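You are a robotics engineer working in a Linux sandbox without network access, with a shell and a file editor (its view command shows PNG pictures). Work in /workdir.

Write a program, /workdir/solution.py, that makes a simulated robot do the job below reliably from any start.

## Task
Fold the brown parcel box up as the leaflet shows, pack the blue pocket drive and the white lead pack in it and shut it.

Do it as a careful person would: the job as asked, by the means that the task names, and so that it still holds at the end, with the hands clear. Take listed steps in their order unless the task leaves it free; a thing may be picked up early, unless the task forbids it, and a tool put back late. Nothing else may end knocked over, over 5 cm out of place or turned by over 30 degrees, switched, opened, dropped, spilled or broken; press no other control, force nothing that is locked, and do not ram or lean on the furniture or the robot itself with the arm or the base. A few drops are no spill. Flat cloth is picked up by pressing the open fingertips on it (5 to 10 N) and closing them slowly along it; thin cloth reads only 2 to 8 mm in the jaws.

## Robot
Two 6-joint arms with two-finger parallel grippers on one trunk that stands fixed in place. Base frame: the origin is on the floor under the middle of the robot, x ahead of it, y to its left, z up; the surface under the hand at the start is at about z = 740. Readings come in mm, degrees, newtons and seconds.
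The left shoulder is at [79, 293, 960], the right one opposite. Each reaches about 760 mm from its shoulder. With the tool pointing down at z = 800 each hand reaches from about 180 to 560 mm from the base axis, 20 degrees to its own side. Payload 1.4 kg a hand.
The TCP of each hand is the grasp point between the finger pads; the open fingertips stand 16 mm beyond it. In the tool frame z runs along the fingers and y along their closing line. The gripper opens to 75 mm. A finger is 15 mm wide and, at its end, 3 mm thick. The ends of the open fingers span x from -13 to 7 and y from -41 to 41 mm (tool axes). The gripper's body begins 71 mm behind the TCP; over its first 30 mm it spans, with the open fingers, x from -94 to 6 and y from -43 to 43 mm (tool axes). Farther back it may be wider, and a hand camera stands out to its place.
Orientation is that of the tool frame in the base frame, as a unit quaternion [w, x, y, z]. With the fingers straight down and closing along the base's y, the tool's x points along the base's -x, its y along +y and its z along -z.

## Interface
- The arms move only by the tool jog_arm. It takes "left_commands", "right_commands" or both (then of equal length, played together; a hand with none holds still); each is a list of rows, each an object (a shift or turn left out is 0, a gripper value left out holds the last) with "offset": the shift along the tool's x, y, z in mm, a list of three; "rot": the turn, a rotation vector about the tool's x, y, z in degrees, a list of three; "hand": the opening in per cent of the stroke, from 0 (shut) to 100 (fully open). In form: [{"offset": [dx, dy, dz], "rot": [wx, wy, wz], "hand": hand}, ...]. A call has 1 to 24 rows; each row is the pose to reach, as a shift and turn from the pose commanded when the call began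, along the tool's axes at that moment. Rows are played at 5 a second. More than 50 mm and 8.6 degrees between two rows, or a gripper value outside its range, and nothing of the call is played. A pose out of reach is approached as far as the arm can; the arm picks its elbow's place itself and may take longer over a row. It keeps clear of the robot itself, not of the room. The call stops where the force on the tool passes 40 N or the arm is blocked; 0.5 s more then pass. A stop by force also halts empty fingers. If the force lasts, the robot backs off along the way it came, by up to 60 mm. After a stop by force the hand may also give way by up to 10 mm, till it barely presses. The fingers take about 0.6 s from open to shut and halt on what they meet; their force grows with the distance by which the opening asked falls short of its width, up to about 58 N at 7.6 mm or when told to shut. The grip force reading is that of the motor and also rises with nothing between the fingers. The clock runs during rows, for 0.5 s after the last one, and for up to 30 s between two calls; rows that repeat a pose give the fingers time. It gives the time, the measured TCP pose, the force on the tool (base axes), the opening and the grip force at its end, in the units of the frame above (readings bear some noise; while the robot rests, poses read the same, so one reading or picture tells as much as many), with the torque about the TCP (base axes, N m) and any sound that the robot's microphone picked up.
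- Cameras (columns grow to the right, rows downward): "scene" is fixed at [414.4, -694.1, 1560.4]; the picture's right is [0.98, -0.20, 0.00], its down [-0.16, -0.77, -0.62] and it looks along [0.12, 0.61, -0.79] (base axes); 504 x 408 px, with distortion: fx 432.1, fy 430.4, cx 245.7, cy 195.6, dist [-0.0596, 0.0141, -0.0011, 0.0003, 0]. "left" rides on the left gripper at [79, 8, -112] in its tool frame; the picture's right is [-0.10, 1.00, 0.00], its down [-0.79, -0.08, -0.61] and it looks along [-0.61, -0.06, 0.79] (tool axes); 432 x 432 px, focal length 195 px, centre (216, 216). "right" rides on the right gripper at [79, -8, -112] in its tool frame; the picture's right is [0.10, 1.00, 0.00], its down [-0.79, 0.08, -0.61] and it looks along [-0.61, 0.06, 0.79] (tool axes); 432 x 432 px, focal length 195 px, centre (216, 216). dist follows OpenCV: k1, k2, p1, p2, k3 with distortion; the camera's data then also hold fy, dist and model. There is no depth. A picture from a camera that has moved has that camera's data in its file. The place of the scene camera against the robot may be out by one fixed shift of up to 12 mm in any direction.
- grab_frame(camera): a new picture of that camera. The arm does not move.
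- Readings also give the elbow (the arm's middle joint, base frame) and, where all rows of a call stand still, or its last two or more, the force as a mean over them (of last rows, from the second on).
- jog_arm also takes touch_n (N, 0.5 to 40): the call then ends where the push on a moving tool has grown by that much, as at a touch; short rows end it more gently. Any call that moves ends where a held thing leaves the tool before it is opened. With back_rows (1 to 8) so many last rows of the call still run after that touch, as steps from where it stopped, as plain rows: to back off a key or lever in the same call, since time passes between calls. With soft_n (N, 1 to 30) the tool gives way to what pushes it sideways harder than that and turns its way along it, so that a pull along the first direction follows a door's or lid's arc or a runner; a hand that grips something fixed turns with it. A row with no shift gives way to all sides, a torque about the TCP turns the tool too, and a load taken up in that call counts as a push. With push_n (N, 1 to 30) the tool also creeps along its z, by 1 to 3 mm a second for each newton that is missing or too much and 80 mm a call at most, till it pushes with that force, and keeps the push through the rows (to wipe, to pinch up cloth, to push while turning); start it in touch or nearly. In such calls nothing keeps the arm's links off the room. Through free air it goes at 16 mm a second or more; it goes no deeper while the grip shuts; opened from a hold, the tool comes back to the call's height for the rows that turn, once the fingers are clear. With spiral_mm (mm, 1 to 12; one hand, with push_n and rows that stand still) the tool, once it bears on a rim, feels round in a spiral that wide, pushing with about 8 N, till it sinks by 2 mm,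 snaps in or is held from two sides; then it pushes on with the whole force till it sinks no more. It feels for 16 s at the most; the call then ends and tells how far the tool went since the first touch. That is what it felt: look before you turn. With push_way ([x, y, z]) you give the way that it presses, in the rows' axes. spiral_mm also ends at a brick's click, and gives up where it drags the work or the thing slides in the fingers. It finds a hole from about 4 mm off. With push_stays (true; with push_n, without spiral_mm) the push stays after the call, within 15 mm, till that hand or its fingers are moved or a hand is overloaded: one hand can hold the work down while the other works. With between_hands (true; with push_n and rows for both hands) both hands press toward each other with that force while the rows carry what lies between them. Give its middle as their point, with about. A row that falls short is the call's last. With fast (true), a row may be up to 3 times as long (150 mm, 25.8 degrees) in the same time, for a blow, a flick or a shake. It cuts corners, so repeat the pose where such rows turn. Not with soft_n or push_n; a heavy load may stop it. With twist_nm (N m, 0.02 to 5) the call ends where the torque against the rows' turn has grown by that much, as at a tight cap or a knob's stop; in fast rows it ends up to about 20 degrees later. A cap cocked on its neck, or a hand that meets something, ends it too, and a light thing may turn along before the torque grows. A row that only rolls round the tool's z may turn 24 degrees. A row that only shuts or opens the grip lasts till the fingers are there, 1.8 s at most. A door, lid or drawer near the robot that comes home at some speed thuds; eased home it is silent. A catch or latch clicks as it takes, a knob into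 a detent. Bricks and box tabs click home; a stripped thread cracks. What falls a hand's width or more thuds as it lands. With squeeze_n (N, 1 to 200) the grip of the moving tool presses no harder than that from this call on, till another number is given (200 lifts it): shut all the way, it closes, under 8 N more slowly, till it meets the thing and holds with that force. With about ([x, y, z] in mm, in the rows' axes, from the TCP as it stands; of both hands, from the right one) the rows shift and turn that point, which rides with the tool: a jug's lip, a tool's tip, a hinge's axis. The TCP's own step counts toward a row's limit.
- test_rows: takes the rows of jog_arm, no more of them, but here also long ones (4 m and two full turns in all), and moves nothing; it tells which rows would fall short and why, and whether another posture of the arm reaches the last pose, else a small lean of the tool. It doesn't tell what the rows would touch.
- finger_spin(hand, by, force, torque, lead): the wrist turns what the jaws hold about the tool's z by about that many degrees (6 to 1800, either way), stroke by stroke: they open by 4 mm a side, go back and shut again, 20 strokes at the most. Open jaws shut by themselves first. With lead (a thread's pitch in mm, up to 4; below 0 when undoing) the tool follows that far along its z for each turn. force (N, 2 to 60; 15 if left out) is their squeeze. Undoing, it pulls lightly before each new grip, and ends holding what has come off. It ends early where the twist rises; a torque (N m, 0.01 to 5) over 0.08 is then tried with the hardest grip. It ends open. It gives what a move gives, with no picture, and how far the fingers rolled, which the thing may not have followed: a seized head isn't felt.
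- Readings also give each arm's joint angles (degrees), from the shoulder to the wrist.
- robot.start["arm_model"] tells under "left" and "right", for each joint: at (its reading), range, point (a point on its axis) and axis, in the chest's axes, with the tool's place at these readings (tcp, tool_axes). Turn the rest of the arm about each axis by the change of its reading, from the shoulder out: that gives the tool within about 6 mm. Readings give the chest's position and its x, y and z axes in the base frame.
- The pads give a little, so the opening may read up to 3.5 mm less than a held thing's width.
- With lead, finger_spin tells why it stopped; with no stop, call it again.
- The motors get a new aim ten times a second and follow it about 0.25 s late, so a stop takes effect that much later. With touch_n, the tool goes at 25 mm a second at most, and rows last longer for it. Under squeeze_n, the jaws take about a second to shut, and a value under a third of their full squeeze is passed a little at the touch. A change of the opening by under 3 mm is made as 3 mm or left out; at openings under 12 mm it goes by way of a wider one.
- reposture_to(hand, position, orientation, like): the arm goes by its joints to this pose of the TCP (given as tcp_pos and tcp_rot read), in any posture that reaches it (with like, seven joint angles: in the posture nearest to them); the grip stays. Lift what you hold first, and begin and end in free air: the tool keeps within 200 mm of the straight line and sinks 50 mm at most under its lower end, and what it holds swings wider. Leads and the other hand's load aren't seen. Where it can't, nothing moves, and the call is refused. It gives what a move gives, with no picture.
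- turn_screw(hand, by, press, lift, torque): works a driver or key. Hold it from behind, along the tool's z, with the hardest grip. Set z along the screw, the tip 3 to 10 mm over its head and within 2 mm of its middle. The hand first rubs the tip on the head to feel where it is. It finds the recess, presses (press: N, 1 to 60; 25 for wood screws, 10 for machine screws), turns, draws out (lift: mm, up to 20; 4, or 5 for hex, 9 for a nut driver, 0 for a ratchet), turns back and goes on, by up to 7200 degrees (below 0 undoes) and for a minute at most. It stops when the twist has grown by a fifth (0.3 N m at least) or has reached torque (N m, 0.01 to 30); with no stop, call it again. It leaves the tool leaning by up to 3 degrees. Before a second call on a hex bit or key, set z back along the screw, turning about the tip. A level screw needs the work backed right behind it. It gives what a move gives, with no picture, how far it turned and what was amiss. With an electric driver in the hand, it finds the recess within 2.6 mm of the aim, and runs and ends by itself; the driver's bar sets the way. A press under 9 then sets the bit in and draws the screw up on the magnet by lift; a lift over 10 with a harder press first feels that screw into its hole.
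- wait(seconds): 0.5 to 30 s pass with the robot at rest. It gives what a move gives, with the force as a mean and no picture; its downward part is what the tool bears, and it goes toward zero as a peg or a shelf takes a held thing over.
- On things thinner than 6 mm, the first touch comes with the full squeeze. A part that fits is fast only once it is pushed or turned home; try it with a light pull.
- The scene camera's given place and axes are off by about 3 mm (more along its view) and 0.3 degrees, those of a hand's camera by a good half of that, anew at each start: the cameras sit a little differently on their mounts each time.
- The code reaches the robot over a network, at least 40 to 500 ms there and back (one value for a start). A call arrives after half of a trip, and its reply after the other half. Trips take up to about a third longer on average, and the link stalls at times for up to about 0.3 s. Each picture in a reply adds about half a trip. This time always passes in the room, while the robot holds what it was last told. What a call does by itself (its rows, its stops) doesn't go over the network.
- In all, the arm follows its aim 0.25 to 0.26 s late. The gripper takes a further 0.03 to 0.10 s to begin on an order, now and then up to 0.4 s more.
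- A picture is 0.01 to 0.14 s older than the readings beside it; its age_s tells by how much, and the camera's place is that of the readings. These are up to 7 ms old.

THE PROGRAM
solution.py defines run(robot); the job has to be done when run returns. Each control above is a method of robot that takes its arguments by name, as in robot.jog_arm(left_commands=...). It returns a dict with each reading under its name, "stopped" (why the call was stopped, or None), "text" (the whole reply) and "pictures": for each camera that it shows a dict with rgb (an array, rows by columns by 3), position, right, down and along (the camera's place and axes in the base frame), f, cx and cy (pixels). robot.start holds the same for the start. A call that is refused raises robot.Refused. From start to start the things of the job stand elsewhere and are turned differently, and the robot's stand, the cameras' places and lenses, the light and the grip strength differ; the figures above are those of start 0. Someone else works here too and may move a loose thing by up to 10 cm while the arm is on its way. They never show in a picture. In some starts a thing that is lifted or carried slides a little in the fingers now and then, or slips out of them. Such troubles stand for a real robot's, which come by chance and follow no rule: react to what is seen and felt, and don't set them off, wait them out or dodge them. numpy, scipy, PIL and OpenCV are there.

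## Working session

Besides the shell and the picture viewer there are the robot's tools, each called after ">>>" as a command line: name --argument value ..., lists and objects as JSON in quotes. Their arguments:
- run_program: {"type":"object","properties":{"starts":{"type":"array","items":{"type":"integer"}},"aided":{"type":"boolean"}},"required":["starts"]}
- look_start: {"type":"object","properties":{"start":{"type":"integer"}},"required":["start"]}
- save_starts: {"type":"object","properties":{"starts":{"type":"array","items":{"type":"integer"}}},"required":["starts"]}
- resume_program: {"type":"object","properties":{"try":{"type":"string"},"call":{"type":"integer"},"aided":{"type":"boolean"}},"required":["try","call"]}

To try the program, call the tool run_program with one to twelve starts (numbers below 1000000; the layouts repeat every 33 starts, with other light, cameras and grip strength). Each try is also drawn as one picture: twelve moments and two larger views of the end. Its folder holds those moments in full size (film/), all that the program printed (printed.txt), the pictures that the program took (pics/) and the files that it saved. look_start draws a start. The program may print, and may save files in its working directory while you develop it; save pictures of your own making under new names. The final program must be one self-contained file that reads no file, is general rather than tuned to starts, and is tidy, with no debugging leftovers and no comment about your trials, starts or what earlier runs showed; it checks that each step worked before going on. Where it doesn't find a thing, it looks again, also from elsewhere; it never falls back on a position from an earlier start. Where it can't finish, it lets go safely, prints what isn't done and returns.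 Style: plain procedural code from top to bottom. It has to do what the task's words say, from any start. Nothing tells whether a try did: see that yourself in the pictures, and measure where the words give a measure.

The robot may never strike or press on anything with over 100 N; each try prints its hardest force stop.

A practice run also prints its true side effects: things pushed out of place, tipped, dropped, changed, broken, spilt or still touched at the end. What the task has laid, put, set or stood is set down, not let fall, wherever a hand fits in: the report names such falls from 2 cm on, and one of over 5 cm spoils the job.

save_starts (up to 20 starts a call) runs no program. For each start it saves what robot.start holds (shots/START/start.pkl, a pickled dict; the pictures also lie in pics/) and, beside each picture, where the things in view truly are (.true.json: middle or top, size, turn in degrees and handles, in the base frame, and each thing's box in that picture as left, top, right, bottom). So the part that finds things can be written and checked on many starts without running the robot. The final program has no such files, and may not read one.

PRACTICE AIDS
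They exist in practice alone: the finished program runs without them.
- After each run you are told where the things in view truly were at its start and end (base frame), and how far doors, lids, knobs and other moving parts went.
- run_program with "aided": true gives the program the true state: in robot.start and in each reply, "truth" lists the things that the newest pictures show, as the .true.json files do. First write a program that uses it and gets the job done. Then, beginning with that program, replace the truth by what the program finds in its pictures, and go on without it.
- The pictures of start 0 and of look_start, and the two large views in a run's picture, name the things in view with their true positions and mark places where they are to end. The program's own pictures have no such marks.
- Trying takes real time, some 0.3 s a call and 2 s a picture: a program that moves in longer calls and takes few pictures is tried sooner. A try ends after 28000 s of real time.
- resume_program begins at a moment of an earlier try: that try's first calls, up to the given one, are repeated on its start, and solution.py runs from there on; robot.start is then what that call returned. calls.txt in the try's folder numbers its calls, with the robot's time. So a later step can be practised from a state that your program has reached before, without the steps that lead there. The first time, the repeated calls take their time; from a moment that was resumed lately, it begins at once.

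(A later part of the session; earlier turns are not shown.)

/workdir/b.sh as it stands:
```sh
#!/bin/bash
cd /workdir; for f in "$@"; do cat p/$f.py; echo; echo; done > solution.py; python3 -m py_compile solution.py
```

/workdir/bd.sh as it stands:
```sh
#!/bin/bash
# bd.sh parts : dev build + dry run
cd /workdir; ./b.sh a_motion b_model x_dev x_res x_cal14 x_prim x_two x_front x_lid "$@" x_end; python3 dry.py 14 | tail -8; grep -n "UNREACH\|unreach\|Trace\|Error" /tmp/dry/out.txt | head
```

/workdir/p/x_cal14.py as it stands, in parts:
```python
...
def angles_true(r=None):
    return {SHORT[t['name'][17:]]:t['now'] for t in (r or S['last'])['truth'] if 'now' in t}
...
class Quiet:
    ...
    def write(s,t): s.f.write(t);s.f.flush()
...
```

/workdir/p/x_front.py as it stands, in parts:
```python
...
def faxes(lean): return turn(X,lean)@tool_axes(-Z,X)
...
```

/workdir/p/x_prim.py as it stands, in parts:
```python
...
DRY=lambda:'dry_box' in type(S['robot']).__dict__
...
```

```bash
cd /workdir && cat p/a_motion.py p/b_model.py
```

```text
import numpy as np
import cv2
from scipy.spatial.transform import Rotation
from scipy.optimize import least_squares

X, Y, Z = np.eye(3)
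HANDS = ('left', 'right')
SIDE = {'left': 1.0, 'right': -1.0}
TABLE = 740.0
TIP = 16.0


class Failed(Exception):
    """A step that could not be done."""


def turn(axis, degrees):
    return cv2.Rodrigues(np.radians(degrees) * np.asarray(axis, float))[0]


def turn_vector(R):
    return np.degrees(Rotation.from_matrix(R).as_rotvec())


def frame(p=(0, 0, 0), R=np.eye(3)):
    T = np.eye(4)
    T[:3, :3], T[:3, 3] = R, p
    return T


def inv(T):
    return frame(-T[:3, :3].T @ T[:3, 3], T[:3, :3].T)


def at(T, points):
    return np.asarray(points, float) @ T[:3, :3].T + T[:3, 3]


def cross(a, b):
    return np.array([a[1] * b[2] - a[2] * b[1], a[2] * b[0] - a[0] * b[2], a[0] * b[1] - a[1] * b[0]])


def unit(v):
    return np.asarray(v, float) / np.linalg.norm(v)


def blend(A, B, t):
    R = A[:3, :3] @ turn(turn_vector(A[:3, :3].T @ B[:3, :3]), t)
    return frame(A[:3, 3] + t * (B[:3, 3] - A[:3, 3]), R)


def apart(A, B):
    return np.linalg.norm(A[:3, 3] - B[:3, 3]), np.linalg.norm(turn_vector(A[:3, :3].T @ B[:3, :3]))


UPPER, FORE, WRIST, FORE_BEND = 264.0, 252.2, 74.0, 103.77
WRIST_IN_TOOL = np.array([-44.0, 0.0, -166.3])
LOW = np.array([-140.0, -88.0, 20.0, -88.0, -88.0, -118.0])
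HIGH = np.array([140.0, 118.0, 175.0, 88.0, 88.0, 118.0])


def chain(hand, q):
    """Points and axes of the six joints, and the tool's pose."""
    swing = turn(Z, q[0])
    out, across = swing[:, 0], swing[:, 1]
    rise = np.radians([90 - q[1], FORE_BEND - q[1] - q[2], 90 - q[1] - q[2] - q[3]])
    links = np.outer(np.cos(rise), out) + np.outer(np.sin(rise), Z)
    base = np.array([60.0, 300.0 * SIDE[hand], 960.0])
    shoulder = base + 20 * out
    elbow = shoulder + UPPER * links[0]
    knuckle = elbow + FORE * links[1]
    wrist = knuckle + WRIST * links[2]
    B = np.column_stack([cross(across, links[2]), across, links[2]])
    R = B @ turn(X, q[4]) @ turn(Z, q[5])
    points = np.array([base, shoulder, elbow, knuckle, wrist, wrist])
    axes = np.array([Z, across, across, across, B[:, 0], R[:, 2]])
    return points, axes, frame(wrist - R @ WRIST_IN_TOOL, R)


def joints_for(hand, T):
    """Joint angles of a tool pose and their least distance from a limit (below 0: out of reach)."""
    R = T[:3, :3]
    wrist = at(T, WRIST_IN_TOOL) - [60.0, 300.0 * SIDE[hand], 960.0]
    swing = np.arctan2(wrist[1], wrist[0])
    out = np.array([np.cos(swing), np.sin(swing), 0.0])
    across = np.array([-out[1], out[0], 0.0])
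    lean = np.clip(R[:, 2] @ across, -0.9999, 0.9999)
    link = unit(R[:, 2] - lean * across)
    hinge = cross(across, link)
    knuckle = wrist - WRIST * link
    r, h = knuckle @ out - 20, knuckle[2]
    d = np.hypot(r, h)
    reach = min(d, UPPER + FORE - 0.01)
    up = np.degrees(np.arctan2(h, r) + np.arccos(np.clip((UPPER**2 + reach**2 - FORE**2) / (2 * UPPER * reach), -1, 1)))
    bend = np.degrees(np.arccos(np.clip((reach**2 - UPPER**2 - FORE**2) / (2 * UPPER * FORE), -1, 1)))
    pitch = (np.degrees(np.arctan2(link[2], link @ out)) + 270) % 360 - 270
    q1, q2 = 90 - up, bend + FORE_BEND - 90
    q = np.array([np.degrees(swing), q1, q2, 90 - q1 - q2 - pitch, -np.degrees(np.arcsin(lean)),
                  np.degrees(np.arctan2(-R[:, 1] @ hinge, R[:, 0] @ hinge))])
    return q, min((q - LOW).min(), (HIGH - q).min()) - (d - reach)


def read_pose(reply, hand):
    w, x, y, z = reply[hand + '_tcp_rot']
    return frame(reply[hand + '_tcp_pos'], Rotation.from_quat([x, y, z, w]).as_matrix())


def read_joints(reply, hand):
    j, s = reply[hand + '_joint angles'], SIDE[hand]
    return np.array([-s * j[0], j[1], j[3], j[4], s * (90 - j[5]), -s * j[6]])


def tool_axes(pointing, back):
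    """Tool axes from the way the fingers point and the rough way of the camera's side."""
    z = unit(pointing)
    x = unit(np.asarray(back, float) - z * (z @ back))
    return np.column_stack([x, cross(z, x), z])


# What is fitted for each arm: joint offsets, shift and tilt of its mount, turn and shift of its camera.
ARM_MEAN = np.array([0, 0.5, 0, 0, 0, 0] + [0, 0, -2] + [0, -1.0] + [0, 0, 0] + [0, 0, 0], float)
ARM_SPREAD = np.array([1.5, 1, 1, 3, 3, 3] + [10, 6, 4] + [0.3, 0.4] + [0.2] * 3 + [1.5] * 3, float)
SAG = np.array([0.03, 0.03, 0.06, 0.2, 0.38, 0.12])
GIVE = np.array([0.22, 0.19, 0.28, 4.4, 4.8, 4.6])
PLAY = np.array([0.0, 0.0, 0.0, 0.1, 0.12, 0.2])


def joint_errors(hand, q, fit):
    """True minus read joint angles: offsets, and sag and play under the arm's weight."""
    points, axes, T = chain(hand, q)
    centres = np.array([points[0], (points[1] + points[2]) / 2, (points[2] + points[3]) / 2,
                        (points[3] + points[4]) / 2, at(T, (-44, 0, -150)), at(T, (-35, 0, -85))])
    weights = np.triu(np.tile([0.0, 14.7, 9.8, 4.9, 3.9, 6.9], (6, 1)))
    lever = (weights @ centres - weights.sum(1)[:, None] * points) / 1000
    torque = lever[:, 0] * axes[:, 1] - lever[:, 1] * axes[:, 0]
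    return fit[:6] + SAG * torque + PLAY * np.tanh(torque / 0.05)


def mount(hand, fit):
    base = np.array([60.0, 300.0 * SIDE[hand], 960.0])
    return frame(base + fit[6:9], turn((*fit[9:11], 0), 1)) @ frame(-base)


def true_pose(hand, read, fit):
    q = joints_for(hand, read)[0]
    return mount(hand, fit) @ chain(hand, q + joint_errors(hand, q, fit))[2]


def command_for(hand, wanted, fit, push=(0, 0, 0), where=(-3, 0, TIP)):
    """The pose to command for a true pose and a push at the fingertips, and its distance from the joints' limits."""
    q, margin = joints_for(hand, inv(mount(hand, fit)) @ wanted)
    points, axes, T = chain(hand, q)
    torque = (np.cross(at(T, where) - points, push) * axes).sum(1) / 1000
    q = q - joint_errors(hand, q, fit) + GIVE * torque
    return chain(hand, q)[2], min((q - LOW).min(), (HIGH - q).min(), margin if q[2] < LOW[2] else 99)
# The blank in its own frame: x across, y from the front wall to the lid, z up from the card's mid-plane.
CARD = 3.0
HALF_X, HALF_Y, WALL, EAR_Y, LID_Y, FLAP_Y, WING_X = 84.0, 81.6, 49.0, 78.3, 130.6, 283.5, 79.4


def both_halves(half):
    return half + [(-x, y) for x, y in half[::-1]]


def list_panels():
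    """name: (parent, point on the crease, crease axis, outline), parents first."""
    panels = {
        'base': (None, None, None, both_halves([(84, -81.6), (84, 81.6)])),
        'front': ('base', (0, -81.6), -X, both_halves([(84, -130.6), (84, -81.6)])),
        'top': ('front', (0, -130.6), -X, both_halves([(81, -137.3), (81, -130.6)])),
        'inner': ('top', (0, -137.3), -X, both_halves([(28.3, -184), (31.3, -187), (60.8, -187), (63.8, -184),
                                                       (78.1, -184), (81, -137.3)])),
        'back': ('base', (0, 81.6), X, both_halves([(84, 81.6), (84, 130.6)])),
        'lid': ('back', (0, 130.6), X, both_halves([(79.4, 130.6), (79.4, 283.5)])),
        'flap': ('lid', (0, 283.5), X, both_halves([(75, 283.5), (62, 323.5)])),
    }
    for s, mark in ((1, '+'), (-1, '-')):
        shapes = {
            'side': ('base', (84, 0), -s * Y, [(84, -78.3), (133, -78.3), (133, 78.3), (84, 78.3)]),
            'fear': ('side' + mark, (0, -78.3), -X, [(87.4, -137.8), (120.5, -137.8), (131.1, -119.8),
                                                     (131.1, -78.3), (87.4, -78.3)]),
            'bear': ('side' + mark, (0, 78.3), X, [(87.4, 78.3), (131.1, 78.3), (131.1, 115.3), (120.8, 134.5),
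                                                   (87.4, 134.5)]),
            'wing': ('lid', (79.4, 0), -s * Y, [(79.4, 137), (92, 141.6), (103.3, 152.7), (120, 179.5), (120, 261),
                                                (79.4, 277)]),
        }
        for name, (parent, point, axis, outline) in shapes.items():
            panels[name + mark] = (parent, (s * point[0], point[1]), axis, [(s * x, y) for x, y in outline[::s]])
    return panels


PANELS = list_panels()
SLOTS = [[(s * x, y) for x, y in [(28.4, -78.2), (28.4, -72.5), (63.6, -72.5), (63.6, -78.2)][::s]] for s in (1, -1)]


def panel_frames(angles):
    """Each panel's frame in the box's frame, for crease angles in degrees (0 is flat)."""
    frames = {}
    for name, (parent, point, axis, _) in PANELS.items():
        if parent is None:
            frames[name] = frame((0, 0, CARD / 2))
        else:
            R, p = turn(axis, angles.get(name, 0.0)), np.array([*point, 0.0])
            frames[name] = frames[parent] @ frame(p - R @ p, R)
    return frames


def edge_samples(step):
    """Points along all cut edges and slots: panel number, point, outward normal."""
    owner, points, normals = [], [], []
    for k, (name, panel) in enumerate(PANELS.items()):
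        for outline in [panel[3]] + (SLOTS if name == 'base' else []):
            corners = np.array([(x, y, 0.0) for x, y in outline])
            for a, b in zip(corners, np.roll(corners, -1, 0)):
                n = int(np.linalg.norm(b - a) / step + 0.3)
                for i in range(n):
                    owner.append(k)
                    points.append(a + (b - a) * (i + 0.5) / n)
                    normals.append(np.cross(unit(b - a), Z))
    return np.array(owner), np.array(points), np.array(normals)


def inside_outline(points, outline):
    x, y = points[:, 0], points[:, 1]
    inside = np.zeros(len(points), bool)
    for (x0, y0), (x1, y1) in zip(outline, outline[1:] + outline[:1]):
        if y0 != y1:
            inside ^= ((y0 > y) != (y1 > y)) & (x < x0 + (y - y0) * (x1 - x0) / (y1 - y0))
    return inside


def first_hit(eye, points, frames):
    """How far along each ray from the eye (1 is at its point) the box is first met; inf where it is missed."""
    nearest = np.full(len(points), np.inf)
    for name, F in frames.items():
        back = inv(F)
        e, p = at(back, eye), at(back, points)
        slope = np.where(np.abs(p[:, 2] - e[2]) < 1e-9, 1e-9, p[:, 2] - e[2])
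        for face in (-CARD / 2, CARD / 2):
            t = (face - e[2]) / slope
            hit = e + t[:, None] * (p - e)
            met = (t > 0) & inside_outline(hit, PANELS[name][3])
            if name == 'base':
                for slot in SLOTS:
                    met &= ~inside_outline(hit, slot)
            nearest = np.where(met, np.minimum(nearest, t), nearest)
    return nearest


def camera_pose(picture):
    u, _, vt = np.linalg.svd(np.column_stack([picture['right'], picture['down'], picture['along']]))
    return frame(picture['position'], u @ vt)


def pixels(picture, points):
    """Pixel places of points given in the camera's frame."""
    depth = np.maximum(points[..., 2], 1.0)
    x, y = points[..., 0] / depth, points[..., 1] / depth
    if 'dist' in picture:
        k1, k2, p1, p2, k3 = picture['dist']
        r = np.minimum(x * x + y * y, 1.5)
        g = 1 + k1 * r + k2 * r**2 + k3 * r**3
        x, y = x * g + 2 * p1 * x * y + p2 * (r + 2 * x * x), y * g + p1 * (r + 2 * y * y) + 2 * p2 * x * y
    return np.stack([picture['f'] * x + picture['cx'], picture.get('fy', picture['f']) * y + picture['cy']], -1)


def sample(image, uv):
    uv = uv.astype(np.float32)
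    return cv2.remap(image, uv[..., 0], uv[..., 1], cv2.INTER_LINEAR, borderMode=cv2.BORDER_CONSTANT)
```

```bash
cd /workdir && cat p/x_dev.py p/x_cal14.py p/x_prim.py p/x_two.py
```

```text
import pickle
S={}
RESUME=None
def begin(robot):
    S.update(robot=robot,last=robot.start,cmd={h:read_pose(robot.start,h) for h in HANDS},grip={h:100. for h in HANDS},log=[],calls=[],n=0)
    if RESUME: S.update(RESUME)
def rows(h,poses,grips):
    C=inv(S['cmd'][h]);out=[]
    for T,g in zip(poses,grips):
        D=C@T
        out.append({'offset':D[:3,3].tolist(),'rot':turn_vector(D[:3,:3]).tolist(),'hand':float(g)})
    return out
import re
def play(paths,grips={},**kw):
    n=max(len(p) for p in paths.values());P={};G={}
    for h,p in paths.items():
        P[h]=list(p)+[p[-1]]*(n-len(p));g=grips.get(h,S['grip'][h])
        G[h]=list(g)+[g[-1]]*(n-len(g)) if np.ndim(g) else [g]*n
    while True:
        Q={h:[S['cmd'][h]] for h in P};H={h:[] for h in P}
        for i in range(len(P[h])):
            m=max(len(line(Q[h][-1],P[h][i],49,8.5)) for h in P)
            for h in P:
                A=Q[h][-1];Q[h]+=[blend(A,P[h][i],(j+1)/m) for j in range(m)];H[h]+=[G[h][i]]*m
        P={h:Q[h][1:] for h in P};G=H
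        r=S['robot'].jog_arm(**{h+'_commands':rows(h,P[h][:24],G[h][:24]) for h in P},**kw);S['last']=r
        odd=[l for l in r['text'].split('\n') if 'reach' in l or 'stopped' in l or 'sound' in l or 'heard' in l or 'click' in l]
        if odd: print('  !!',r['time_s'],str(odd)[-150:])
        done=min(24,len(P[h]));slip=r['stopped'] and 'left the tool' in r['text']
        if slip: done=int(re.search(r'stopped in row (\d+)',r['text']).group(1))-1
        for h in paths:
            S['cmd'][h],S['grip'][h]=P[h][max(done-1,0)],G[h][max(done-1,0)]
            if r['stopped'] or 'out of reach' in r['text'] or 'push_n' in kw: S['cmd'][h]=read_pose(r,h)
            P[h],G[h]=P[h][done:],G[h][done:]
        note(r)
        if (r['stopped'] or 'out of reach' in r['text']) and not slip:
            if not S.get('lenient'): raise Failed('short')
            break
        if not P[h]: break
    return r
def note(r):
    S['n']+=1;S['calls'].append(dict(n=S['n'],cmd=dict(S['cmd']),grip=dict(S['grip']),r={k:v for k,v in r.items() if k!='pictures'}))
def sync(h):
    x,y,z,w=Rotation.from_matrix(S['cmd'][h][:3,:3]).as_quat()
    S['last']=S['robot'].reposture_to(hand=h,position=S['cmd'][h][:3,3].tolist(),orientation=[w,x,y,z],like=list(S['last'][h+'_joint angles']));note(S['last'])
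def wait(t): S['last']=S['robot'].wait(seconds=t);note(S['last'])
def line(A,B,mm=40,deg=8):
    d,a=apart(A,B);n=int(max(1,np.ceil(d/mm),np.ceil(a/deg)))
    return [blend(A,B,(i+1)/n) for i in range(n)]
def jline(h,A,B,mm=45,deg=8):
    qa,_=joints_for(h,A);qb,m=joints_for(h,B)
    if m<0: print('  unreachable',h,qb.round(),m)
    n=1
    while True:
        P=[A]+[chain(h,qa+(qb-qa)*(i+1)/n)[2] for i in range(n)]
        if all(d<=mm and a<=deg for d,a in (apart(u,v) for u,v in zip(P,P[1:]))): return P[1:]
        n+=1
def go(h,T,grip=None,**kw):
    p=jline(h,S['cmd'][h],T)
    return play({h:p+[p[-1]]},{h:grip} if grip is not None else {},**kw)
def slide(h,T,mm=10,deg=4,grip=None,**kw):
    p=line(S['cmd'][h],T,mm,deg)
    return play({h:p+[p[-1]]},{h:grip} if grip is not None else {},**kw)
def snap(cam,tag=''):
    r=S['robot'].grab_frame(camera=cam);note(r)
    S['log'].append(dict(cam=cam,tag=tag,pic=r['pictures'][cam],last={k:v for k,v in S['last'].items() if k not in('pictures',)},cmd=dict(S['cmd']),truth=r.get('truth')))
    return r['pictures'][cam]
def dump():
    pickle.dump(S['log'],open('log.pkl','wb'));pickle.dump(S['calls'],open('calls.pkl','wb'))
def thing(n,r=None):
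    for t in (r or S['last'])['truth']:
        if t['name']==n: return t
def box_true(r=None):
    t=thing('brown parcel box',r)
    return frame([t['centre'][0],t['centre'][1],740],turn(Z,t['yaw']))
def resync(h):
    d,a=apart(read_pose(S['last'],h),S['cmd'][h])
    if d>5 or a>1.5: print('  RESYNC',h,round(d),round(a));S['cmd'][h]=read_pose(S['last'],h)
FIT={'left':np.array([1.84, 0.5, -0.23, -1.1, 5.52, 2.01, -7.23, 3.35, -1.92, 0.23, -1.23, -0.16, 0.08, 0.11, -0.8, 0.99, -1.77]),
'right':np.array([0.38, 0.75, 0.05, 2.88, 1.69, 4.57, 13.4, -1.03, -1.8, 0.07, -1.14, -0.15, -0.15, -0.07, -0.31, -1.05, -2.59])}
def to_true(h,T): return true_pose(h,T,FIT[h])
def to_cmd(h,T,push=(0,0,0),where=(-3,0,TIP)):
    C,m=command_for(h,T,FIT[h],push,where)
    if m<0: print('  UNREACH',h,joints_for(h,T)[0].round(),m)
    return C
def tipT(p,R,off=(0,0,TIP)): return frame(np.asarray(p,float)-R@np.array(off,float),R)
def tgo(h,T,grip=None): return go(h,to_cmd(h,T),grip)
def tpath(h,Ts,mm=10,deg=4):
    out=[];A=S['cmd'][h]
    for T in Ts:
        C=to_cmd(h,T);out+=line(A,C,mm,deg);A=C
    return out+[out[-1]]
def trun(h,Ts,mm=10,deg=4,grip=None,**kw): return play({h:tpath(h,Ts,mm,deg)},{h:grip} if grip is not None else {},**kw)
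SHORT={'right side':'side+','left side':'side-','right front ear':'fear+','left front ear':'fear-','right back ear':'bear+','left back ear':'bear-','front wall':'front','wall top':'top','inner wall':'inner','back wall':'back','lid':'lid','lid flap':'flap','right lid wing':'wing+','left lid wing':'wing-'}
def angles_true(r=None):
    return {SHORT[t['name'][17:]]:t['now'] for t in (r or S['last'])['truth'] if 'now' in t}
def rep(tag,h,B,off=(0,0,TIP)):
    r=S['last'];T=to_true(h,read_pose(r,h));C=to_true(h,S['cmd'][h]);b=thing('brown parcel box')
    print(S['n'],tag,h[0],'tip',at(inv(B)@T,off).round(1),'cmd',at(inv(B)@C,off).round(1),'F',(B[:3,:3].T@r[h+'_contact_force']).round(1),'gap',r[h+'_finger_gap'],b and (*b['centre'],b['yaw'],b['tilt']),{k:v for k,v in angles_true().items() if abs(v)>1})
np.set_printoptions(suppress=True,linewidth=200)
import sys
class Quiet:
    def __init__(s): s.f=open('out.txt','w')
    def write(s,t): s.f.write(t);s.f.flush()
    def flush(s): pass
_q=Quiet();_p=print
def print(*a,**k): _p(*a,file=_q,**k)
def cs(a): return np.array([np.cos(np.radians(a)),0,np.sin(np.radians(a))])
CREASE={'side+':((84,0),0,49),'side-':((-84,0),180,49),'wing+':((79.4,220),0,40.6),'wing-':((-79.4,220),180,40.6),'flap':((0,283.5),90,40),
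 'inner':((0,-137.3),-90,46.7),'front':((0,-81.6),-90,49),'back':((0,81.6),90,49)}
DRY=lambda:'dry_box' in type(S['robot']).__dict__
class K:
    def __init__(k,h,name,cam):
        k.h,k.name=h,name;p,yaw,k.L=CREASE[name];k.B=box_true()@frame((*p,0),turn(Z,yaw))
        k.c=np.sign(k.B[:3,1]@np.array(cam,float));k.s=np.sign(tool_axes(-Z,k.c*Y)[0,1]);k.th=angles_true().get(name,0)
    def T(k,p,a,y):
        "tip point p (crease frame), roll a, y: offset of that point from the middle towards outside"
        R=turn(Y,-a)@tool_axes(-Z,k.c*Y);k.off=(-3,k.s*y,TIP)
        return k.B@tipT(p,R,k.off)
    def rep(k,tag): rep(tag,k.h,k.B,k.off)
def steps(h,Ts,gaps,press=0,k=None,**kw):
    press=np.broadcast_to(press,len(Ts))
    return play({h:[to_cmd(h,T,-Z*f,(-3,-k.s*max(g,20)*.5 if k else 0,TIP)) for T,f,g in zip(Ts,press,np.broadcast_to(gaps,len(Ts)))]},{h:[float(np.clip(g/.75,0,100)) for g in gaps]},**kw)
def drag(h,x,y,yaw,cam):
    B=box_true();R=B[:3,:3]@tool_axes(-Z,np.sign(B[:3,1]@np.array(cam,float))*Y)
    D=inv(B)@tipT(at(B,(0,40,0)),R);G=frame((x,y,740),turn(Z,yaw));up=lambda z:frame((0,0,z))
    tgo(h,up(60)@B@D,100);trun(h,[up(10)@B@D,up(2)@B@D],mm=20);rep('press',h,B)
    G1=frame(G[:3,3],B[:3,:3]);G1[:3,3]+=at(G,D[:3,3])-at(G1,D[:3,3])
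    trun(h,[up(2)@B@D]*2+[up(2)@G1@D],mm=12,push_n=5);rep('dragged',h,G);trun(h,[up(30)@G1@D],mm=30);sync(h);rep('sync',h,G)
    if DRY(): S['robot'].dry_box(*G1[:2,3],np.degrees(np.arctan2(B[1,0],B[0,0])))
    B=box_true();G=frame(B[:3,3],G[:3,:3]);G[:3,3]+=at(B,D[:3,3])-at(G,D[:3,3]);trun(h,[up(10)@B@D,up(2)@B@D],mm=20)
    Ts=[up(3)@B@D]*2+line(up(3)@B@D,up(3)@G@D,deg=4)+[up(3)@G@D]*3
    steps(h,Ts,[75],[5]+[10]*(len(Ts)-3)+[5,0]);rep('turned',h,G);trun(h,[up(60)@G@D],mm=30)
    if DRY(): S['robot'].dry_box(x,y,yaw)
def pinned(k,top=38,sq=14,N=15,final=None):
    h=k.h;th=k.th;b=float(np.clip(67-k.L*np.cos(np.radians(th)),8,k.L+7))
    if th<4: b=10
    g0=b+k.L*np.cos(np.radians(th));g=min(g0+7,75);p=np.array([-b,0,3.]);a0=-3
    trun(h,[k.T(p+Z*(15+k.L*np.sin(np.radians(th))),a0,-g/2)],grip=g/.75,mm=40,deg=8)
    path=tpath(h,[k.T(p+Z*4,a0,-g/2),k.T(p-Z,a0,-g/2)],mm=15)
    play({h:path+[to_cmd(h,k.T(p,a0,-g/2),-Z*f,(-3,-k.s*g*.4,TIP)) for f in (N/2,N,N)]});k.rep('down b=%d'%b)
    hh=k.L*np.sin(np.radians(th))-g0*np.sin(np.radians(a0))-1.5
    def gap(a):
        t=np.arange(th,180.);e=np.stack([b+k.L*np.cos(np.radians(t)),k.L*np.sin(np.radians(t))-1.5],1)
        i=np.argmin(np.abs(e@[-np.sin(np.radians(a)),np.cos(np.radians(a))]-hh)+(t>100+a)*99)
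        return e[i]@[np.cos(np.radians(a)),np.sin(np.radians(a))]
    steps(h,[k.T(p,a0,-gap(a0)/2)]*4,[gap(a0)-12],N,k,squeeze_n=sq);k.rep('squeezed')
    A=list(np.linspace(a0,top,int((top-a0)/5.5)+2)[1:])
    G=[gap(a) for a in A]
    gend=max(b*.55,G[-1]-25) if not final else b*.8
    if th>35: A+=[top]*3;G+=list(np.linspace(G[-1],gend,4)[1:])
    A+=[top];G+=[G[-1]]
    steps(h,[k.T(p,a,-g/2) for a,g in zip(A,G)],[max(g-12,gend) for g in G],N,k,squeeze_n=sq);k.rep('rolled')
    if final:
        A=[];G=[]
        for t in np.linspace(130,final,8):
            e=32*cs(t)+1.5*cs(t-90)+(b,0,-1.5);A.append(min(top,np.degrees(np.arctan2(e[2],e[0]))));G.append(np.linalg.norm(e))
        A+=A[-1:];G+=G[-1:]
        steps(h,[k.T(p,a,-g/2) for a,g in zip(A,G)],G,N,k);k.rep('flat')
        A=A[::-1];G=G[::-1]
        steps(h,[k.T(p,a,-g/2) for a,g in zip(A,G)],G,N,k)
    G=list(np.linspace(G[-1],75,7)[1:]);A=list(np.linspace(top,top-20,7)[1:])
    Ts=[k.T(p,a,-g/2) for a,g in zip(A,G)];G+=[75]*3
    Ts+=[k.T(p+Z*z,a,-37.5) for z,a in ((4,top-20),(25,top-26),(55,top-32))]
    steps(h,Ts,G,[N,N*.85,N*.7,N*.55,N*.4,N*.2,0,0,0],k);k.rep('up');resync(h)
def carry(h,name,cam,x,y,yaw,along=0):
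    k=K(h,name,cam);B=box_true();G=frame((x,y,740),turn(Z,yaw))@inv(B);c=np.array([30*np.cos(np.radians(k.th)),along,0])
    trun(h,[k.T(c+Z*90,0,0)],grip=50,mm=40,deg=8);trun(h,[k.T(c+Z*28,0,0)],mm=25)
    A=k.T((0,along,28),0,0);steps(h,[A]*4,[0],squeeze_n=200);k.rep('pinch')
    trun(h,[frame(Z*2)@A,frame(Z*2)@G@A,G@A],mm=20,deg=4);steps(h,[G@A]*3,[35]);trun(h,[frame(Z*60)@G@A],mm=30);k.rep('carried')
    if DRY(): S['robot'].dry_box(x,y,yaw)
def axes(h,B,lean,roll=0,yaw=0):
    "box-frame tool axes: closing along x, camera to the hand's own side, leaning that way; roll: top towards +x"
    out=Y*np.sign(B[1,1])*SIDE[h]
    return turn(Y,roll)@turn(Z,yaw)@turn(cross(Z,out),lean)@tool_axes(-Z,out)
def fpose(B,p,R,gap=0,way=X,cx=4):
    return B@tipT(p,R,(cx,np.sign(R[:,1]@way)*gap/2,TIP))
def path(h,B,pts,mm=40,deg=8,hold=1,**kw):
    "pts: (pose, gap, push in box frame)"
    P=[];G=[];A=S['cmd'][h];g0=S['grip'][h]
    for T,g,f in pts:
        C=to_cmd(h,T,B[:3,:3]@np.array(f,float));g=float(np.clip(g/.75,0,100));seg=line(A,C,mm,deg)
        P+=seg;G+=list(np.linspace(g0,g,len(seg)+1)[1:]);A=C;g0=g
    return play({h:P+[P[-1]]*hold},{h:G+[G[-1]]*hold},**kw)
O=np.zeros(3)
def hold(h,p,lean=33,N=20,R=None):
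    B=box_true();R=axes(h,B,lean) if R is None else R;p=np.array([*p,3.])
    tgo(h,fpose(B,p+Z*90,R),0)
    path(h,B,[(fpose(B,p+Z*z,R),0,-Z*f) for z,f in ((50,0),(15,0),(4,0),(0,0),(0,N/2),(0,N))]);rep('hold',h,B,(4,0,TIP))
    S['held',h]=(B,p,R)
def unhold(h,up=90):
    B,p,R=S['held',h];path(h,B,[(fpose(B,p+Z*z,R),0,O) for z in (0,5,up)])
def park(h,B=None):
    tgo(h,tipT((330,300*SIDE[h]-50,930),tool_axes(-Z,-X)))
def push_side(h,sx,y,th0,th1,r=38,lean=25):
    B=box_true();R=axes(h,B,lean);c=np.array([84*sx,y,1.5]);way=-X*sx
    def pt(t,k=1):
        d=np.array([sx*np.cos(np.radians(t)),0,np.sin(np.radians(t))]);n=np.array([sx*np.sin(np.radians(t)),0,-np.cos(np.radians(t))])
        p=c+r*d+1.5*n
        if t<117: p=c+49*d+1.5*n+11*(way*-.45-Z*.89)
        f=min(t-th0+8,60)*.0066/(np.interp(t,[110,125],[49,r])/1000)*k
        return fpose(B,p,R,6,way),0,-n*max(f,0)+way*np.interp(t,[90,115,135],[1,2,0])*k
    T0=pt(th0)[0];sh=lambda v:frame(B[:3,:3]@v)
    tgo(h,sh(-way*12+Z*50)@T0,0)
    path(h,B,[(sh(-way*10)@T0,0,O)],mm=20);off=(4,np.sign(R[:,1]@way)*3,TIP)
    path(h,B,[pt(t) for t in np.linspace(th0,122,7)],hold=2);rep('122',h,B,off);print('   want',at(inv(B)@pt(122)[0],off).round(1))
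    path(h,B,[pt(t) for t in np.linspace(128,th1,7)],hold=3);rep('pushed',h,B,off);print('   want',at(inv(B)@pt(th1)[0],off).round(1))
    back=[pt(t,k) for t,k in zip(np.linspace(th1,85,8)[1:],np.linspace(.8,0,7))]
    path(h,B,back+[(sh(-way*8)@back[-1][0],0,O),(sh(-way*8+Z*50)@back[-1][0],0,O)]);rep('back',h,B,off)
def clamp(h,sx,y,th=85,lean=30,N=12,r=24):
    B=box_true();R=axes(h,B,lean,sx*(90-th));d=np.array([sx*np.cos(np.radians(th)),0,np.sin(np.radians(th))]);p=np.array([84*sx,y,1.5])+r*d
    tgo(h,fpose(B,p+d*70,R,cx=-3),50)
    path(h,B,[(fpose(B,p+d*z,R,cx=-3),37,O) for z in (30,0)],mm=30)
    path(h,B,[(fpose(B,p,R,cx=-3),0,O)],hold=3,squeeze_n=200)
    path(h,B,[(fpose(B,p,R,cx=-3),0,-Z*f) for f in (N/2,N)]);rep('clamp',h,B,(-3,0,TIP))
    S['held',h]=(B,p,R,d)
def unclamp(h):
    B,p,R,d=S['held',h];path(h,B,[(fpose(B,p+d*z,R,cx=-3),g,O) for z,g in ((0,0),(0,20),(0,37),(0,37),(70,37))])
def ear(h,sx,sy,top=174,r=35,z=28,lean=25,roll=0,th=85):
    ph0=angles_true().get(('f' if sy<0 else 'b')+'ear'+'-+'[sx>0],-30);B=box_true();R=axes(h,B,lean,roll);c=np.array([(84+45*np.cos(np.radians(th)))*sx,78.3*sy,z]);sh=lambda v:frame(B[:3,:3]@v)
    def pt(t,k=1):
        s,co=np.sin(np.radians(t)),np.cos(np.radians(t));d=np.array([-sx*s,sy*co,0]);n=np.array([sx*co,sy*s,0])
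        p=c+r*d+n*(1.5+max(co,0)*13+abs(s)*12)
        gap=min(75,max(20,abs(c[0])+1.5-p[0]*sx+np.interp(t,[110,140],[20,0]))) if t<140 else abs(c[0])+1.5-p[0]*sx
        f=np.interp(t,[0,90,130,145],[0,2,2.4,0])*k
        return fpose(B,p,R,gap,-X*sx,-3),gap,-n*f
    T0=pt(ph0-18)[0]
    tgo(h,sh(Z*50)@T0,20/.75);path(h,B,[(T0,20,O)],mm=30)
    off=lambda w:(-3,np.sign(R[:,1]@X*sx*w)*S['grip'][h]*.375,TIP)
    path(h,B,[pt(t) for t in np.linspace(ph0,50,6)]);rep('ear50',h,B,off(-1))
    path(h,B,[pt(t) for t in np.linspace(60,95,4)]);rep('ear95',h,B,off(-1))
    path(h,B,[pt(t) for t in np.linspace(105,top,8)],hold=3,squeeze_n=20);rep('ear',h,B,off(-1));print('   want',at(inv(B)@pt(top)[0],off(-1)).round(1),pt(top)[1])
    back=[pt(t,0) for t in np.linspace(top,70,7)[1:]]
    path(h,B,back+[(sh(Z*50)@back[-1][0],back[-1][1],O)]);rep('back',h,B,off(-1))
def away(h):
    B=box_true();tgo(h,fpose(B,(0,-130*SIDE[h],110),axes(h,B,22)))
```

```bash
cd /workdir && cat p/x_front.py p/x_lid.py p/x_end.py p/e14.py p/x_res.py; cat dry.py
```

```text
def ydir(t): return np.array([0,-np.cos(np.radians(t)),np.sin(np.radians(t))])
def chainpt(a1,a2,s):
    t=a1+2*a2;h1=np.array([0,-81.6,1.5]);h2=h1+49*ydir(a1);h3=h2+6.7*ydir(a1+a2)
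    return h1,(h2+h3)/2,h3+s*ydir(t)+1.5*ydir(t-90),t
def moment(a): return .0068*min(a,9+.44*(a-9))
def statics(p,h1,h2,m1,m2):
    A=np.array([[(p-h)[2],-(p-h)[1]] for h in (h1,h2)])/1000
    w=.004;f=np.linalg.solve(A.T@A+w*w*np.eye(2),A.T@[m1,m2]);return np.array([0,*f])
def faxes(lean): return turn(X,lean)@tool_axes(-Z,X)
def front_lift(h,x=8):
    B=box_true();R=faxes(12);e=np.array([x,-184,0.]);P=lambda p:fpose(B,p,R,75,-Y,-2);off=(-2,np.sign(R[:,1]@-Y)*37.5,TIP)
    tgo(h,P(e-Y*9+Z*60),100)
    path(h,B,[(P(e-Y*9+Z*z),75,-Z*f) for z,f in ((20,0),(5,0),(0,3))]);rep('down',h,B,off)
    path(h,B,[(P(e),75,-Z*3+Y*f) for f in (0,3,6)],hold=2);rep('edge',h,B,off)
    pts=[]
    for a in (0,1,2,4,7,10,14,18,22,26,30):
        p=chainpt(a,a/3,46.7)[2];pts.append((P(p+X*x),75,Y*(5 if a<12 else 4)+Z*min(a/4,1.5)))
    path(h,B,pts);rep('lifted',h,B,off)
    path(h,B,[(P(p+X*x-Y*d+Z*z),75,O) for d,z in ((5,-5),(25,-12),(45,-12))]);rep('free',h,B,off)
def front_roll(h,x=8):
    B=box_true();a0=angles_true()['front'];pts=[]
    def pt(a1,a2,lean,s=32,gap=None,k=1):
        h1,h2,p,t=chainpt(a1,a2,s);c=p
        if t<90: c=chainpt(a1,a2,46.7)[2];p=c-Z*14
        f=statics(c,h1,h2,moment(a1)*min(1,(a1-a0)/20),moment(a2))*k
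        f=f+unit(h1-c)*np.interp(t,[60,110],[4,0])*k
        p=p+X*x-Y*(np.interp(t,[90,120],[2,0]));p[2]=max(p[2],7)
        if gap is None: gap=0
        elif gap=='wall':
            gap=(p[1]+83.1)/np.cos(np.radians(lean));f=Z*moment(a2)/s*1000*np.cos(np.radians(t))
        return fpose(B,p,faxes(lean),gap,Y,-2),gap,f
    def rp(tag):
        off=(-2,np.sign(faxes(0)[:,1]@Y)*S['grip'][h]*.375,TIP);rep(tag,h,B,off);print('    want',at(inv(B)@pts[-1][0],off).round(1),round(pts[-1][1],1),pts[-1][2].round(1))
    T=pt(a0,1,25)[0];sh=lambda v:frame(B[:3,:3]@v)
    tgo(h,sh(-Y*15+Z*30)@T,0);path(h,B,[(sh(-Y*12)@T,0,O)],mm=8)
    pts=[pt(a0,0,25)]*2+[pt(a,max(0,a-a0)/2.4,25,gap=np.interp(a,[30,54],[0,60])) for a in np.linspace(a0,54,11)];path(h,B,pts);rp('t90')
    pts=[pt(a,b,25,gap=60) for a,b in zip(np.linspace(60,82,7),np.linspace(20,32,7))];path(h,B,pts);rp('t150')
    pts=[pt(83,b,25,gap=60) for b in np.linspace(35,50,6)];path(h,B,pts);rp('t183')
    pts=[pt(85,b,l,gap=55) for b,l in zip(np.linspace(52,60,4),np.linspace(24,20,4))];path(h,B,pts);rp('t205')
    pts=[pt(88,b,l,gap='wall') for b,l in zip(np.linspace(62,70,4),np.linspace(19,15,4))];path(h,B,pts,squeeze_n=30);rp('t228')
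    pts=[pt(90,b,l,s,gap='wall') for b,l,s in zip(np.linspace(72,84,6),np.linspace(13,0,6),np.linspace(33,38,6))];path(h,B,pts,hold=3);rp('t258')
    def low(gap,z,lean=0,f=0): return fpose(B,(x,-83.1+gap,z),faxes(lean),gap,Y,-2),gap,-Z*f
    pts=[low(g,z,0,f) for g,z,f in ((22,12,2),(27,9,4),(28,6,6),(28,4,8),(28,4,2))];path(h,B,pts,hold=2);rp('low')
    pts=[low(g,4.5) for g in np.linspace(25,9.7,4)];pts[-1]=(pts[-1][0],0,O);path(h,B,pts,hold=5,squeeze_n=200);rp('squeeze');print(S['last']['left_grasp_force'])
    pts=[low(g,5) for g in (20,30,45,60)];path(h,B,pts,hold=2);rp('open')
    path(h,B,[(sh(Z*70)@pts[-1][0],60,O)]);rp('up')
def bdir(t): return np.array([0,np.cos(np.radians(t)),np.sin(np.radians(t))])
def lidpt(a1,a2,s,out=1.5):
    h1=np.array([0,81.6,1.5]);h2=h1+49*bdir(a1);t=a1+a2
    return h1,h2,h2+s*bdir(t)+out*bdir(t-90)
def lidforce(p,h1,h2,m1,m2): return statics(p,h1,h2,-m1,-m2)
def lid_sweep(h,top=105,x=0):
    B=box_true();pts=[]
    def pt(t,fr=3,k=1):
        a1=t*.48;a2=t-a1;h1,h2,p=lidpt(a1,a2,154.4+2,-9);r=unit(h1-p)
        f=r*fr+np.cross(X,-r)*(moment(a1)+.03*np.cos(np.radians(t)))/.19*k
        return fpose(B,p+X*x,faxes(np.interp(t,[50,110],[-30,-15])),0,Y,-2),0,f
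    def rp(tag): rep(tag,h,B,(-2,0,TIP));print('    want',at(inv(B)@pts[-1][0],(-2,0,TIP)).round(1),pts[-1][2].round(1))
    sh=lambda v:frame(B[:3,:3]@v);T=pt(0)[0]
    tgo(h,sh(Y*25+Z*70)@T,0);path(h,B,[(sh(Y*15+Z*20)@T,0,O),(sh(Y*10)@T,0,O)],mm=20)
    pts=[pt(0,f,0) for f in (0,2,4)];path(h,B,pts,hold=2);rp('touch')
    pts=[pt(t,4) for t in np.linspace(2,30,8)];path(h,B,pts);rp('30')
    pts=[pt(t,3) for t in np.linspace(36,70,7)];path(h,B,pts);rp('70')
    pts=[pt(t,3) for t in np.linspace(76,top,7)];path(h,B,pts);rp('top')
    pts=[pt(t,2,k) for t,k in zip(np.linspace(top,top*.42,9)[1:],np.linspace(.8,0,8))];path(h,B,pts);rp('back')
    path(h,B,[(sh(bdir(top*.42)*d)@pts[-1][0],0,O) for d in (0,15,40)]);rp('off')
def lid_shut(h,x=0,s=70):
    B=box_true();A=angles_true();b0,l0=A['back'],A['lid'];t0=b0+l0;pts=[]
    def pt(t,k=1,d=0):
        a1=np.interp(t,[t0,118,135,150,165,180],[b0,73,82,85,85,90]);a2=t-a1;h1,h2,p=lidpt(a1,a2,s,1.5+3+d)
        m=lambda a,a0:min(moment(a),.0068*(a-a0))
        f=lidforce(p,h1,h2,m(a1,b0),m(a2,l0))*k
        return fpose(B,p+X*x,faxes(min(-20,t-122)),0,Y,-2),0,f
    def rp(tag): rep(tag,h,B,(-2,0,TIP));print('    want',at(inv(B)@pts[-1][0],(-2,0,TIP)).round(1),pts[-1][2].round(1))
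    T=pt(t0,0,12)[0];tgo(h,frame(B[:3,:3]@(Y*150+Z*60))@T,0);path(h,B,[(T@frame((0,0,-110)),0,O),(T,0,O)],mm=25)
    for a,b in ((t0,90),(90,118),(118,135),(135,150),(150,160)):
        pts=[pt(t) for t in np.linspace(a,b,int((b-a)/5)+2)[1:]];path(h,B,pts);rp('t%d'%b)
    S['pt']=pt
_run=run
def run(robot):
    try: _run(robot)
    except Exception:
        import traceback;print(traceback.format_exc())
    dump()
def run(robot):
    begin(robot);L,R='left','right'
    away(L);hold(L,(0,-30));lid_sweep(R);snap('scene');unhold(L,120)
    B=box_true();R0=faxes(35);P=lambda z,f:(fpose(B,(0,-79,z),R0,0,Y,-2),0,-Z*f)
    tgo(L,P(100,0)[0],0);path(L,B,[P(65,0),P(56,0),P(53,5),P(53,10)],hold=2);rep('strip',L,B,(-2,0,TIP))
    lid_shut(R);snap('scene');snap('left');snap('right')
    path(L,B,[P(53,0),P(60,0),(fpose(B,(0,-120,80),R0,0,Y,-2),0,O)])
    for t in (165,170,175,180):
        path(R,B,[S['pt'](t-2.5),S['pt'](t)],hold=2);rep('t%d'%t,R,B,(-2,0,TIP))
    snap('scene');snap('left');snap('right')
RESUME=dict(n=253,grip={'left': 0.0, 'right': 100.0},cmd={'left':np.array([[-0.9999929033969719, -0.0019004311407575516, 0.003252924403330923, 334.1409968910581], [-0.0016042066301204766, 0.9960516733594699, 0.08876086141362162, 202.45580021255915], [-0.0034087647003605346, 0.08875501315012861, -0.9960476534603844, 916.259625323272], [0.0, 0.0, 0.0, 1.0]]),'right':np.array([[-0.04498800937616243, -0.9871471054672122, 0.15335146292119953, 422.3528700027737], [-0.9985143931980173, 0.04915766714185851, 0.02350596387223917, -288.24547949076697], [-0.03074224436769565, -0.152066156421711, -0.9878920986030644, 819.8034659957526], [0.0, 0.0, 0.0, 1.0]])})
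import sys,os,pickle,copy,importlib.util,numpy as np
from tr import start,truth
from scipy.spatial.transform import Rotation
os.makedirs('/tmp/dry',exist_ok=True)
i=int(sys.argv[1]);st=start(i);st['truth']=list(truth(i).values())
spec=importlib.util.spec_from_file_location('sol','/workdir/solution.py');os.chdir('/tmp/dry')
M=importlib.util.module_from_spec(spec);spec.loader.exec_module(M)
class Robot:
    class Refused(Exception): pass
    def __init__(s):
        s.start=st;s.r=dict(st);s.T={h:M.read_pose(st,h) for h in M.HANDS};s.t=0;s.n=0
    def reply(s):
        for h,T in s.T.items():
            x,y,z,w=Rotation.from_matrix(T[:3,:3]).as_quat();s.r[h+'_tcp_pos']=T[:3,3].tolist();s.r[h+'_tcp_rot']=[w,x,y,z]
        s.r['text']='';s.r['time_s']=s.t;s.n+=1;return dict(s.r)
    def jog_arm(s,**k):
        for h in M.HANDS:
            rows=k.get(h+'_commands')
            if not rows: continue
            assert len(rows)<=24;A=s.T[h];prev=A
            for r in rows:
                T=A@M.frame(r['offset'],M.turn(r['rot'],1));d,a=M.apart(prev,T);assert d<=50 and a<=8.6,(d,a);prev=T
                q,m=M.joints_for(h,T)
                if m<0: print('DRY reach',s.n,h,q.round(),round(m))
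                if T[0,3]>600: print('DRY far',s.n,h,T[:3,3].round())
            s.T[h]=prev;s.r[h+'_finger_gap']=rows[-1]['hand']*.75;n=len(rows)
        s.t+=n*.2+.7;return s.reply()
    def dry_box(s,x,y,yaw):
        for t in s.r['truth']:
            if t['name']=='brown parcel box': t['centre']=[x,y,741];t['yaw']=yaw
    def reposture_to(s,**k): return s.reply()
    def test_rows(s,**k): return s.reply()
    def grab_frame(s,camera): return s.reply()
    def wait(s,seconds): s.t+=seconds;return s.reply()
R=Robot()
if hasattr(M,'RESUME') and M.RESUME: R.T=dict(M.RESUME['cmd']);R.r.update(pickle.load(open('/tmp/res_reply.pkl','rb')));R.start=R.reply()
import io,contextlib
b=io.StringIO()
with contextlib.redirect_stdout(b): M.run(R)
L=b.getvalue().splitlines();print('\n'.join(L[:14]),len(L))
print('dry: calls',R.n,'time',round(R.t))
```

```bash
cd /workdir && python3 - <<'E'
import re
s=open('p/x_lid.py').read()
s=s.replace("A=angles_true();b0,l0=A['back'],A['lid'];t0=b0+l0;pts=[]","A=angles_true();b0,l0=A['back'],A['lid']\n    if DRY(): b0,l0=22,24\n    t0=b0+l0;pts=[]")
s=s.replace("faxes(min(-20,t-122))","faxes(np.clip(t-122,-75,-20))")
open('p/x_lid.py','w').write(s)
E
./bd.sh e14; cat /tmp/dry/out.txt | cut -c1-200 | head -50
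```

```text
DRY reach 16 right [-38.  49.  84.  93. -46. -59.] -5
DRY reach 16 right [-42.  56.  79.  99. -49. -67.] -11
DRY reach 16 right [-45.  62.  75. 105. -52. -75.] -17
DRY reach 16 right [-45.  62.  75. 105. -52. -75.] -17
DRY reach 17 right [-43.  62.  79. 101. -53. -73.] -13
DRY reach 17 right [-41.  62.  82.  97. -55. -72.] -9
DRY reach 17 right [-40.  62.  85.  93. -56. -71.] -5 7
dry: calls 34 time 55
15:  UNREACH right [-43.  65.  71. 110. -51. -71.] -16.674648935506212
16:  unreachable right [-45.  62.  75. 105. -52. -75.] -16.674648935506212
17:  UNREACH right [-38.  64.  81.  97. -56. -67.] -4.58010704351841
256 hold l tip [ 22.4 -64.4 -22.5] cmd [ 22.4 -64.4 -22.5] F [-0.6 -0.4  1.2] gap 0.0 (377.0, -63.0, 742.0, 173.0, 0) {'wing-': 91.1, 'flap': 91.5, 'bear-': 83.0, 'wing+': 89.5, 'bear+': 83.4, 'side-'
259 touch r tip [  2.6 275.8  15.9] cmd [  2.6 275.8  15.9] F [4.4 0.6 0.2] gap 0.0 (377.0, -63.0, 742.0, 173.0, 0) {'wing-': 91.1, 'flap': 91.5, 'bear-': 83.0, 'wing+': 89.5, 'bear+': 83.4, 'side-': 
    want [ -0.  287.   10.5] [ 0.  -4.  -0.2]
260 30 r tip [  0.9 251.7 103. ] cmd [  0.9 251.7 103. ] F [4.4 0.6 0.2] gap 0.0 (377.0, -63.0, 742.0, 173.0, 0) {'wing-': 91.1, 'flap': 91.5, 'bear-': 83.0, 'wing+': 89.5, 'bear+': 83.4, 'side-': 89.
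    want [ -0.  260.   99.7] [ 0.  -3.8 -1.5]
261 70 r tip [ -0.4 164.9 178.4] cmd [ -0.4 164.9 178.4] F [4.4 0.6 0.2] gap 0.0 (377.0, -63.0, 742.0, 173.0, 0) {'wing-': 91.1, 'flap': 91.5, 'bear-': 83.0, 'wing+': 89.5, 'bear+': 83.4, 'side-': 89.
    want [ -0.  167.4 178.7] [ 0.  -2.  -2.4]
262 top r tip [ -1.2  64.5 185.6] cmd [ -1.2  64.5 185.6] F [4.4 0.6 0.2] gap 0.0 (377.0, -63.0, 742.0, 173.0, 0) {'wing-': 91.1, 'flap': 91.5, 'bear-': 83.0, 'wing+': 89.5, 'bear+': 83.4, 'side-': 89
    want [  0.   63.7 188. ] [ 0.  -0.6 -3.1]
263 back r tip [ -0.1 231.1 134.8] cmd [ -0.1 231.1 134.8] F [4.4 0.6 0.2] gap 0.0 (377.0, -63.0, 742.0, 173.0, 0) {'wing-': 91.1, 'flap': 91.5, 'bear-': 83.0, 'wing+': 89.5, 'bear+': 83.4, 'side-': 8
    want [ -0.  233.3 134.5] [ 0.  -1.5 -1.3]
264 off r tip [  0.1 262.1 162.3] cmd [  0.1 262.1 162.3] F [4.4 0.6 0.2] gap 0.0 (377.0, -63.0, 742.0, 173.0, 0) {'wing-': 91.1, 'flap': 91.5, 'bear-': 83.0, 'wing+': 89.5, 'bear+': 83.4, 'side-': 89
    want [ -0.  233.3 134.5] [ 0.  -1.5 -1.3]
268 strip l tip [  0.6 -94.7  35.2] cmd [  0.6 -94.7  35.2] F [-0.6 -0.4  1.2] gap 0.0 (377.0, -63.0, 742.0, 173.0, 0) {'wing-': 91.1, 'flap': 91.5, 'bear-': 83.0, 'wing+': 89.5, 'bear+': 83.4, 'side-
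  UNREACH right [-43.  65.  71. 110. -51. -71.] -16.674648935506212
  unreachable right [-45.  62.  75. 105. -52. -75.] -16.674648935506212
  UNREACH right [-38.  64.  81.  97. -56. -67.] -4.58010704351841
271 t90 r tip [  0.4 110.3 115. ] cmd [  0.4 110.3 115. ] F [4.4 0.6 0.2] gap 0.0 (377.0, -63.0, 742.0, 173.0, 0) {'wing-': 91.1, 'flap': 91.5, 'bear-': 83.0, 'wing+': 89.5, 'bear+': 83.4, 'side-': 89
    want [ -0.  115.5 110.7] [ 0.  -1.1  2. ]
272 t118 r tip [ -1.5  59.9 115.1] cmd [ -1.5  59.9 115.1] F [4.4 0.6 0.2] gap 0.0 (377.0, -63.0, 742.0, 173.0, 0) {'wing-': 91.1, 'flap': 91.5, 'bear-': 83.0, 'wing+': 89.5, 'bear+': 83.4, 'side-': 8
    want [ -0.   67.  112.3] [ 0.  -2.3  0.1]
273 t135 r tip [ -1.8  37.7 103.2] cmd [ -1.8  37.7 103.2] F [4.4 0.6 0.2] gap 0.0 (377.0, -63.0, 742.0, 173.0, 0) {'wing-': 91.1, 'flap': 91.5, 'bear-': 83.0, 'wing+': 89.5, 'bear+': 83.4, 'side-': 8
    want [  0.   42.1 102.7] [ 0.  -2.1 -1.8]
274 t150 r tip [-1.4 26.2 87.8] cmd [-1.4 26.2 87.8] F [4.4 0.6 0.2] gap 0.0 (377.0, -63.0, 742.0, 173.0, 0) {'wing-': 91.1, 'flap': 91.5, 'bear-': 83.0, 'wing+': 89.5, 'bear+': 83.4, 'side-': 89.7, '
    want [ 0.  27.5 89.2] [ 0.  -1.5 -2.9]
275 t160 r tip [-0.9 23.  75.7] cmd [-0.9 23.  75.7] F [4.4 0.6 0.2] gap 0.0 (377.0, -63.0, 742.0, 173.0, 0) {'wing-': 91.1, 'flap': 91.5, 'bear-': 83.0, 'wing+': 89.5, 'bear+': 83.4, 'side-': 89.7, '
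    want [-0.  21.6 78.5] [ 0.  -1.  -3.6]
280 t165 r tip [-0.6 22.1 69.3] cmd [-0.6 22.1 69.3] F [4.4 0.6 0.2] gap 0.0 (377.0, -63.0, 742.0, 173.0, 0) {'wing-': 91.1, 'flap': 91.5, 'bear-': 83.0, 'wing+': 89.5, 'bear+': 83.4, 'side-': 89.7, '
281 t170 r tip [-0.4 19.9 63.1] cmd [-0.4 19.9 63.1] F [4.4 0.6 0.2] gap 0.0 (377.0, -63.0, 742.0, 173.0, 0) {'wing-': 91.1, 'flap': 91.5, 'bear-': 83.0, 'wing+': 89.5, 'bear+': 83.4, 'side-': 89.7, '
282 t175 r tip [-0.2 18.3 56.7] cmd [-0.2 18.3 56.7] F [4.4 0.6 0.2] gap 0.0 (377.0, -63.0, 742.0, 173.0, 0) {'wing-': 91.1, 'flap': 91.5, 'bear-': 83.0, 'wing+': 89.5, 'bear+': 83.4, 'side-': 89.7, '
283 t180 r tip [ 0.1 17.2 50.3] cmd [ 0.1 17.2 50.3] F [4.4 0.6 0.2] gap 0.0 (377.0, -63.0, 742.0, 173.0, 0) {'wing-': 91.1, 'flap': 91.5, 'bear-': 83.0, 'wing+': 89.5, 'bear+': 83.4, 'side-': 89.7, '
```

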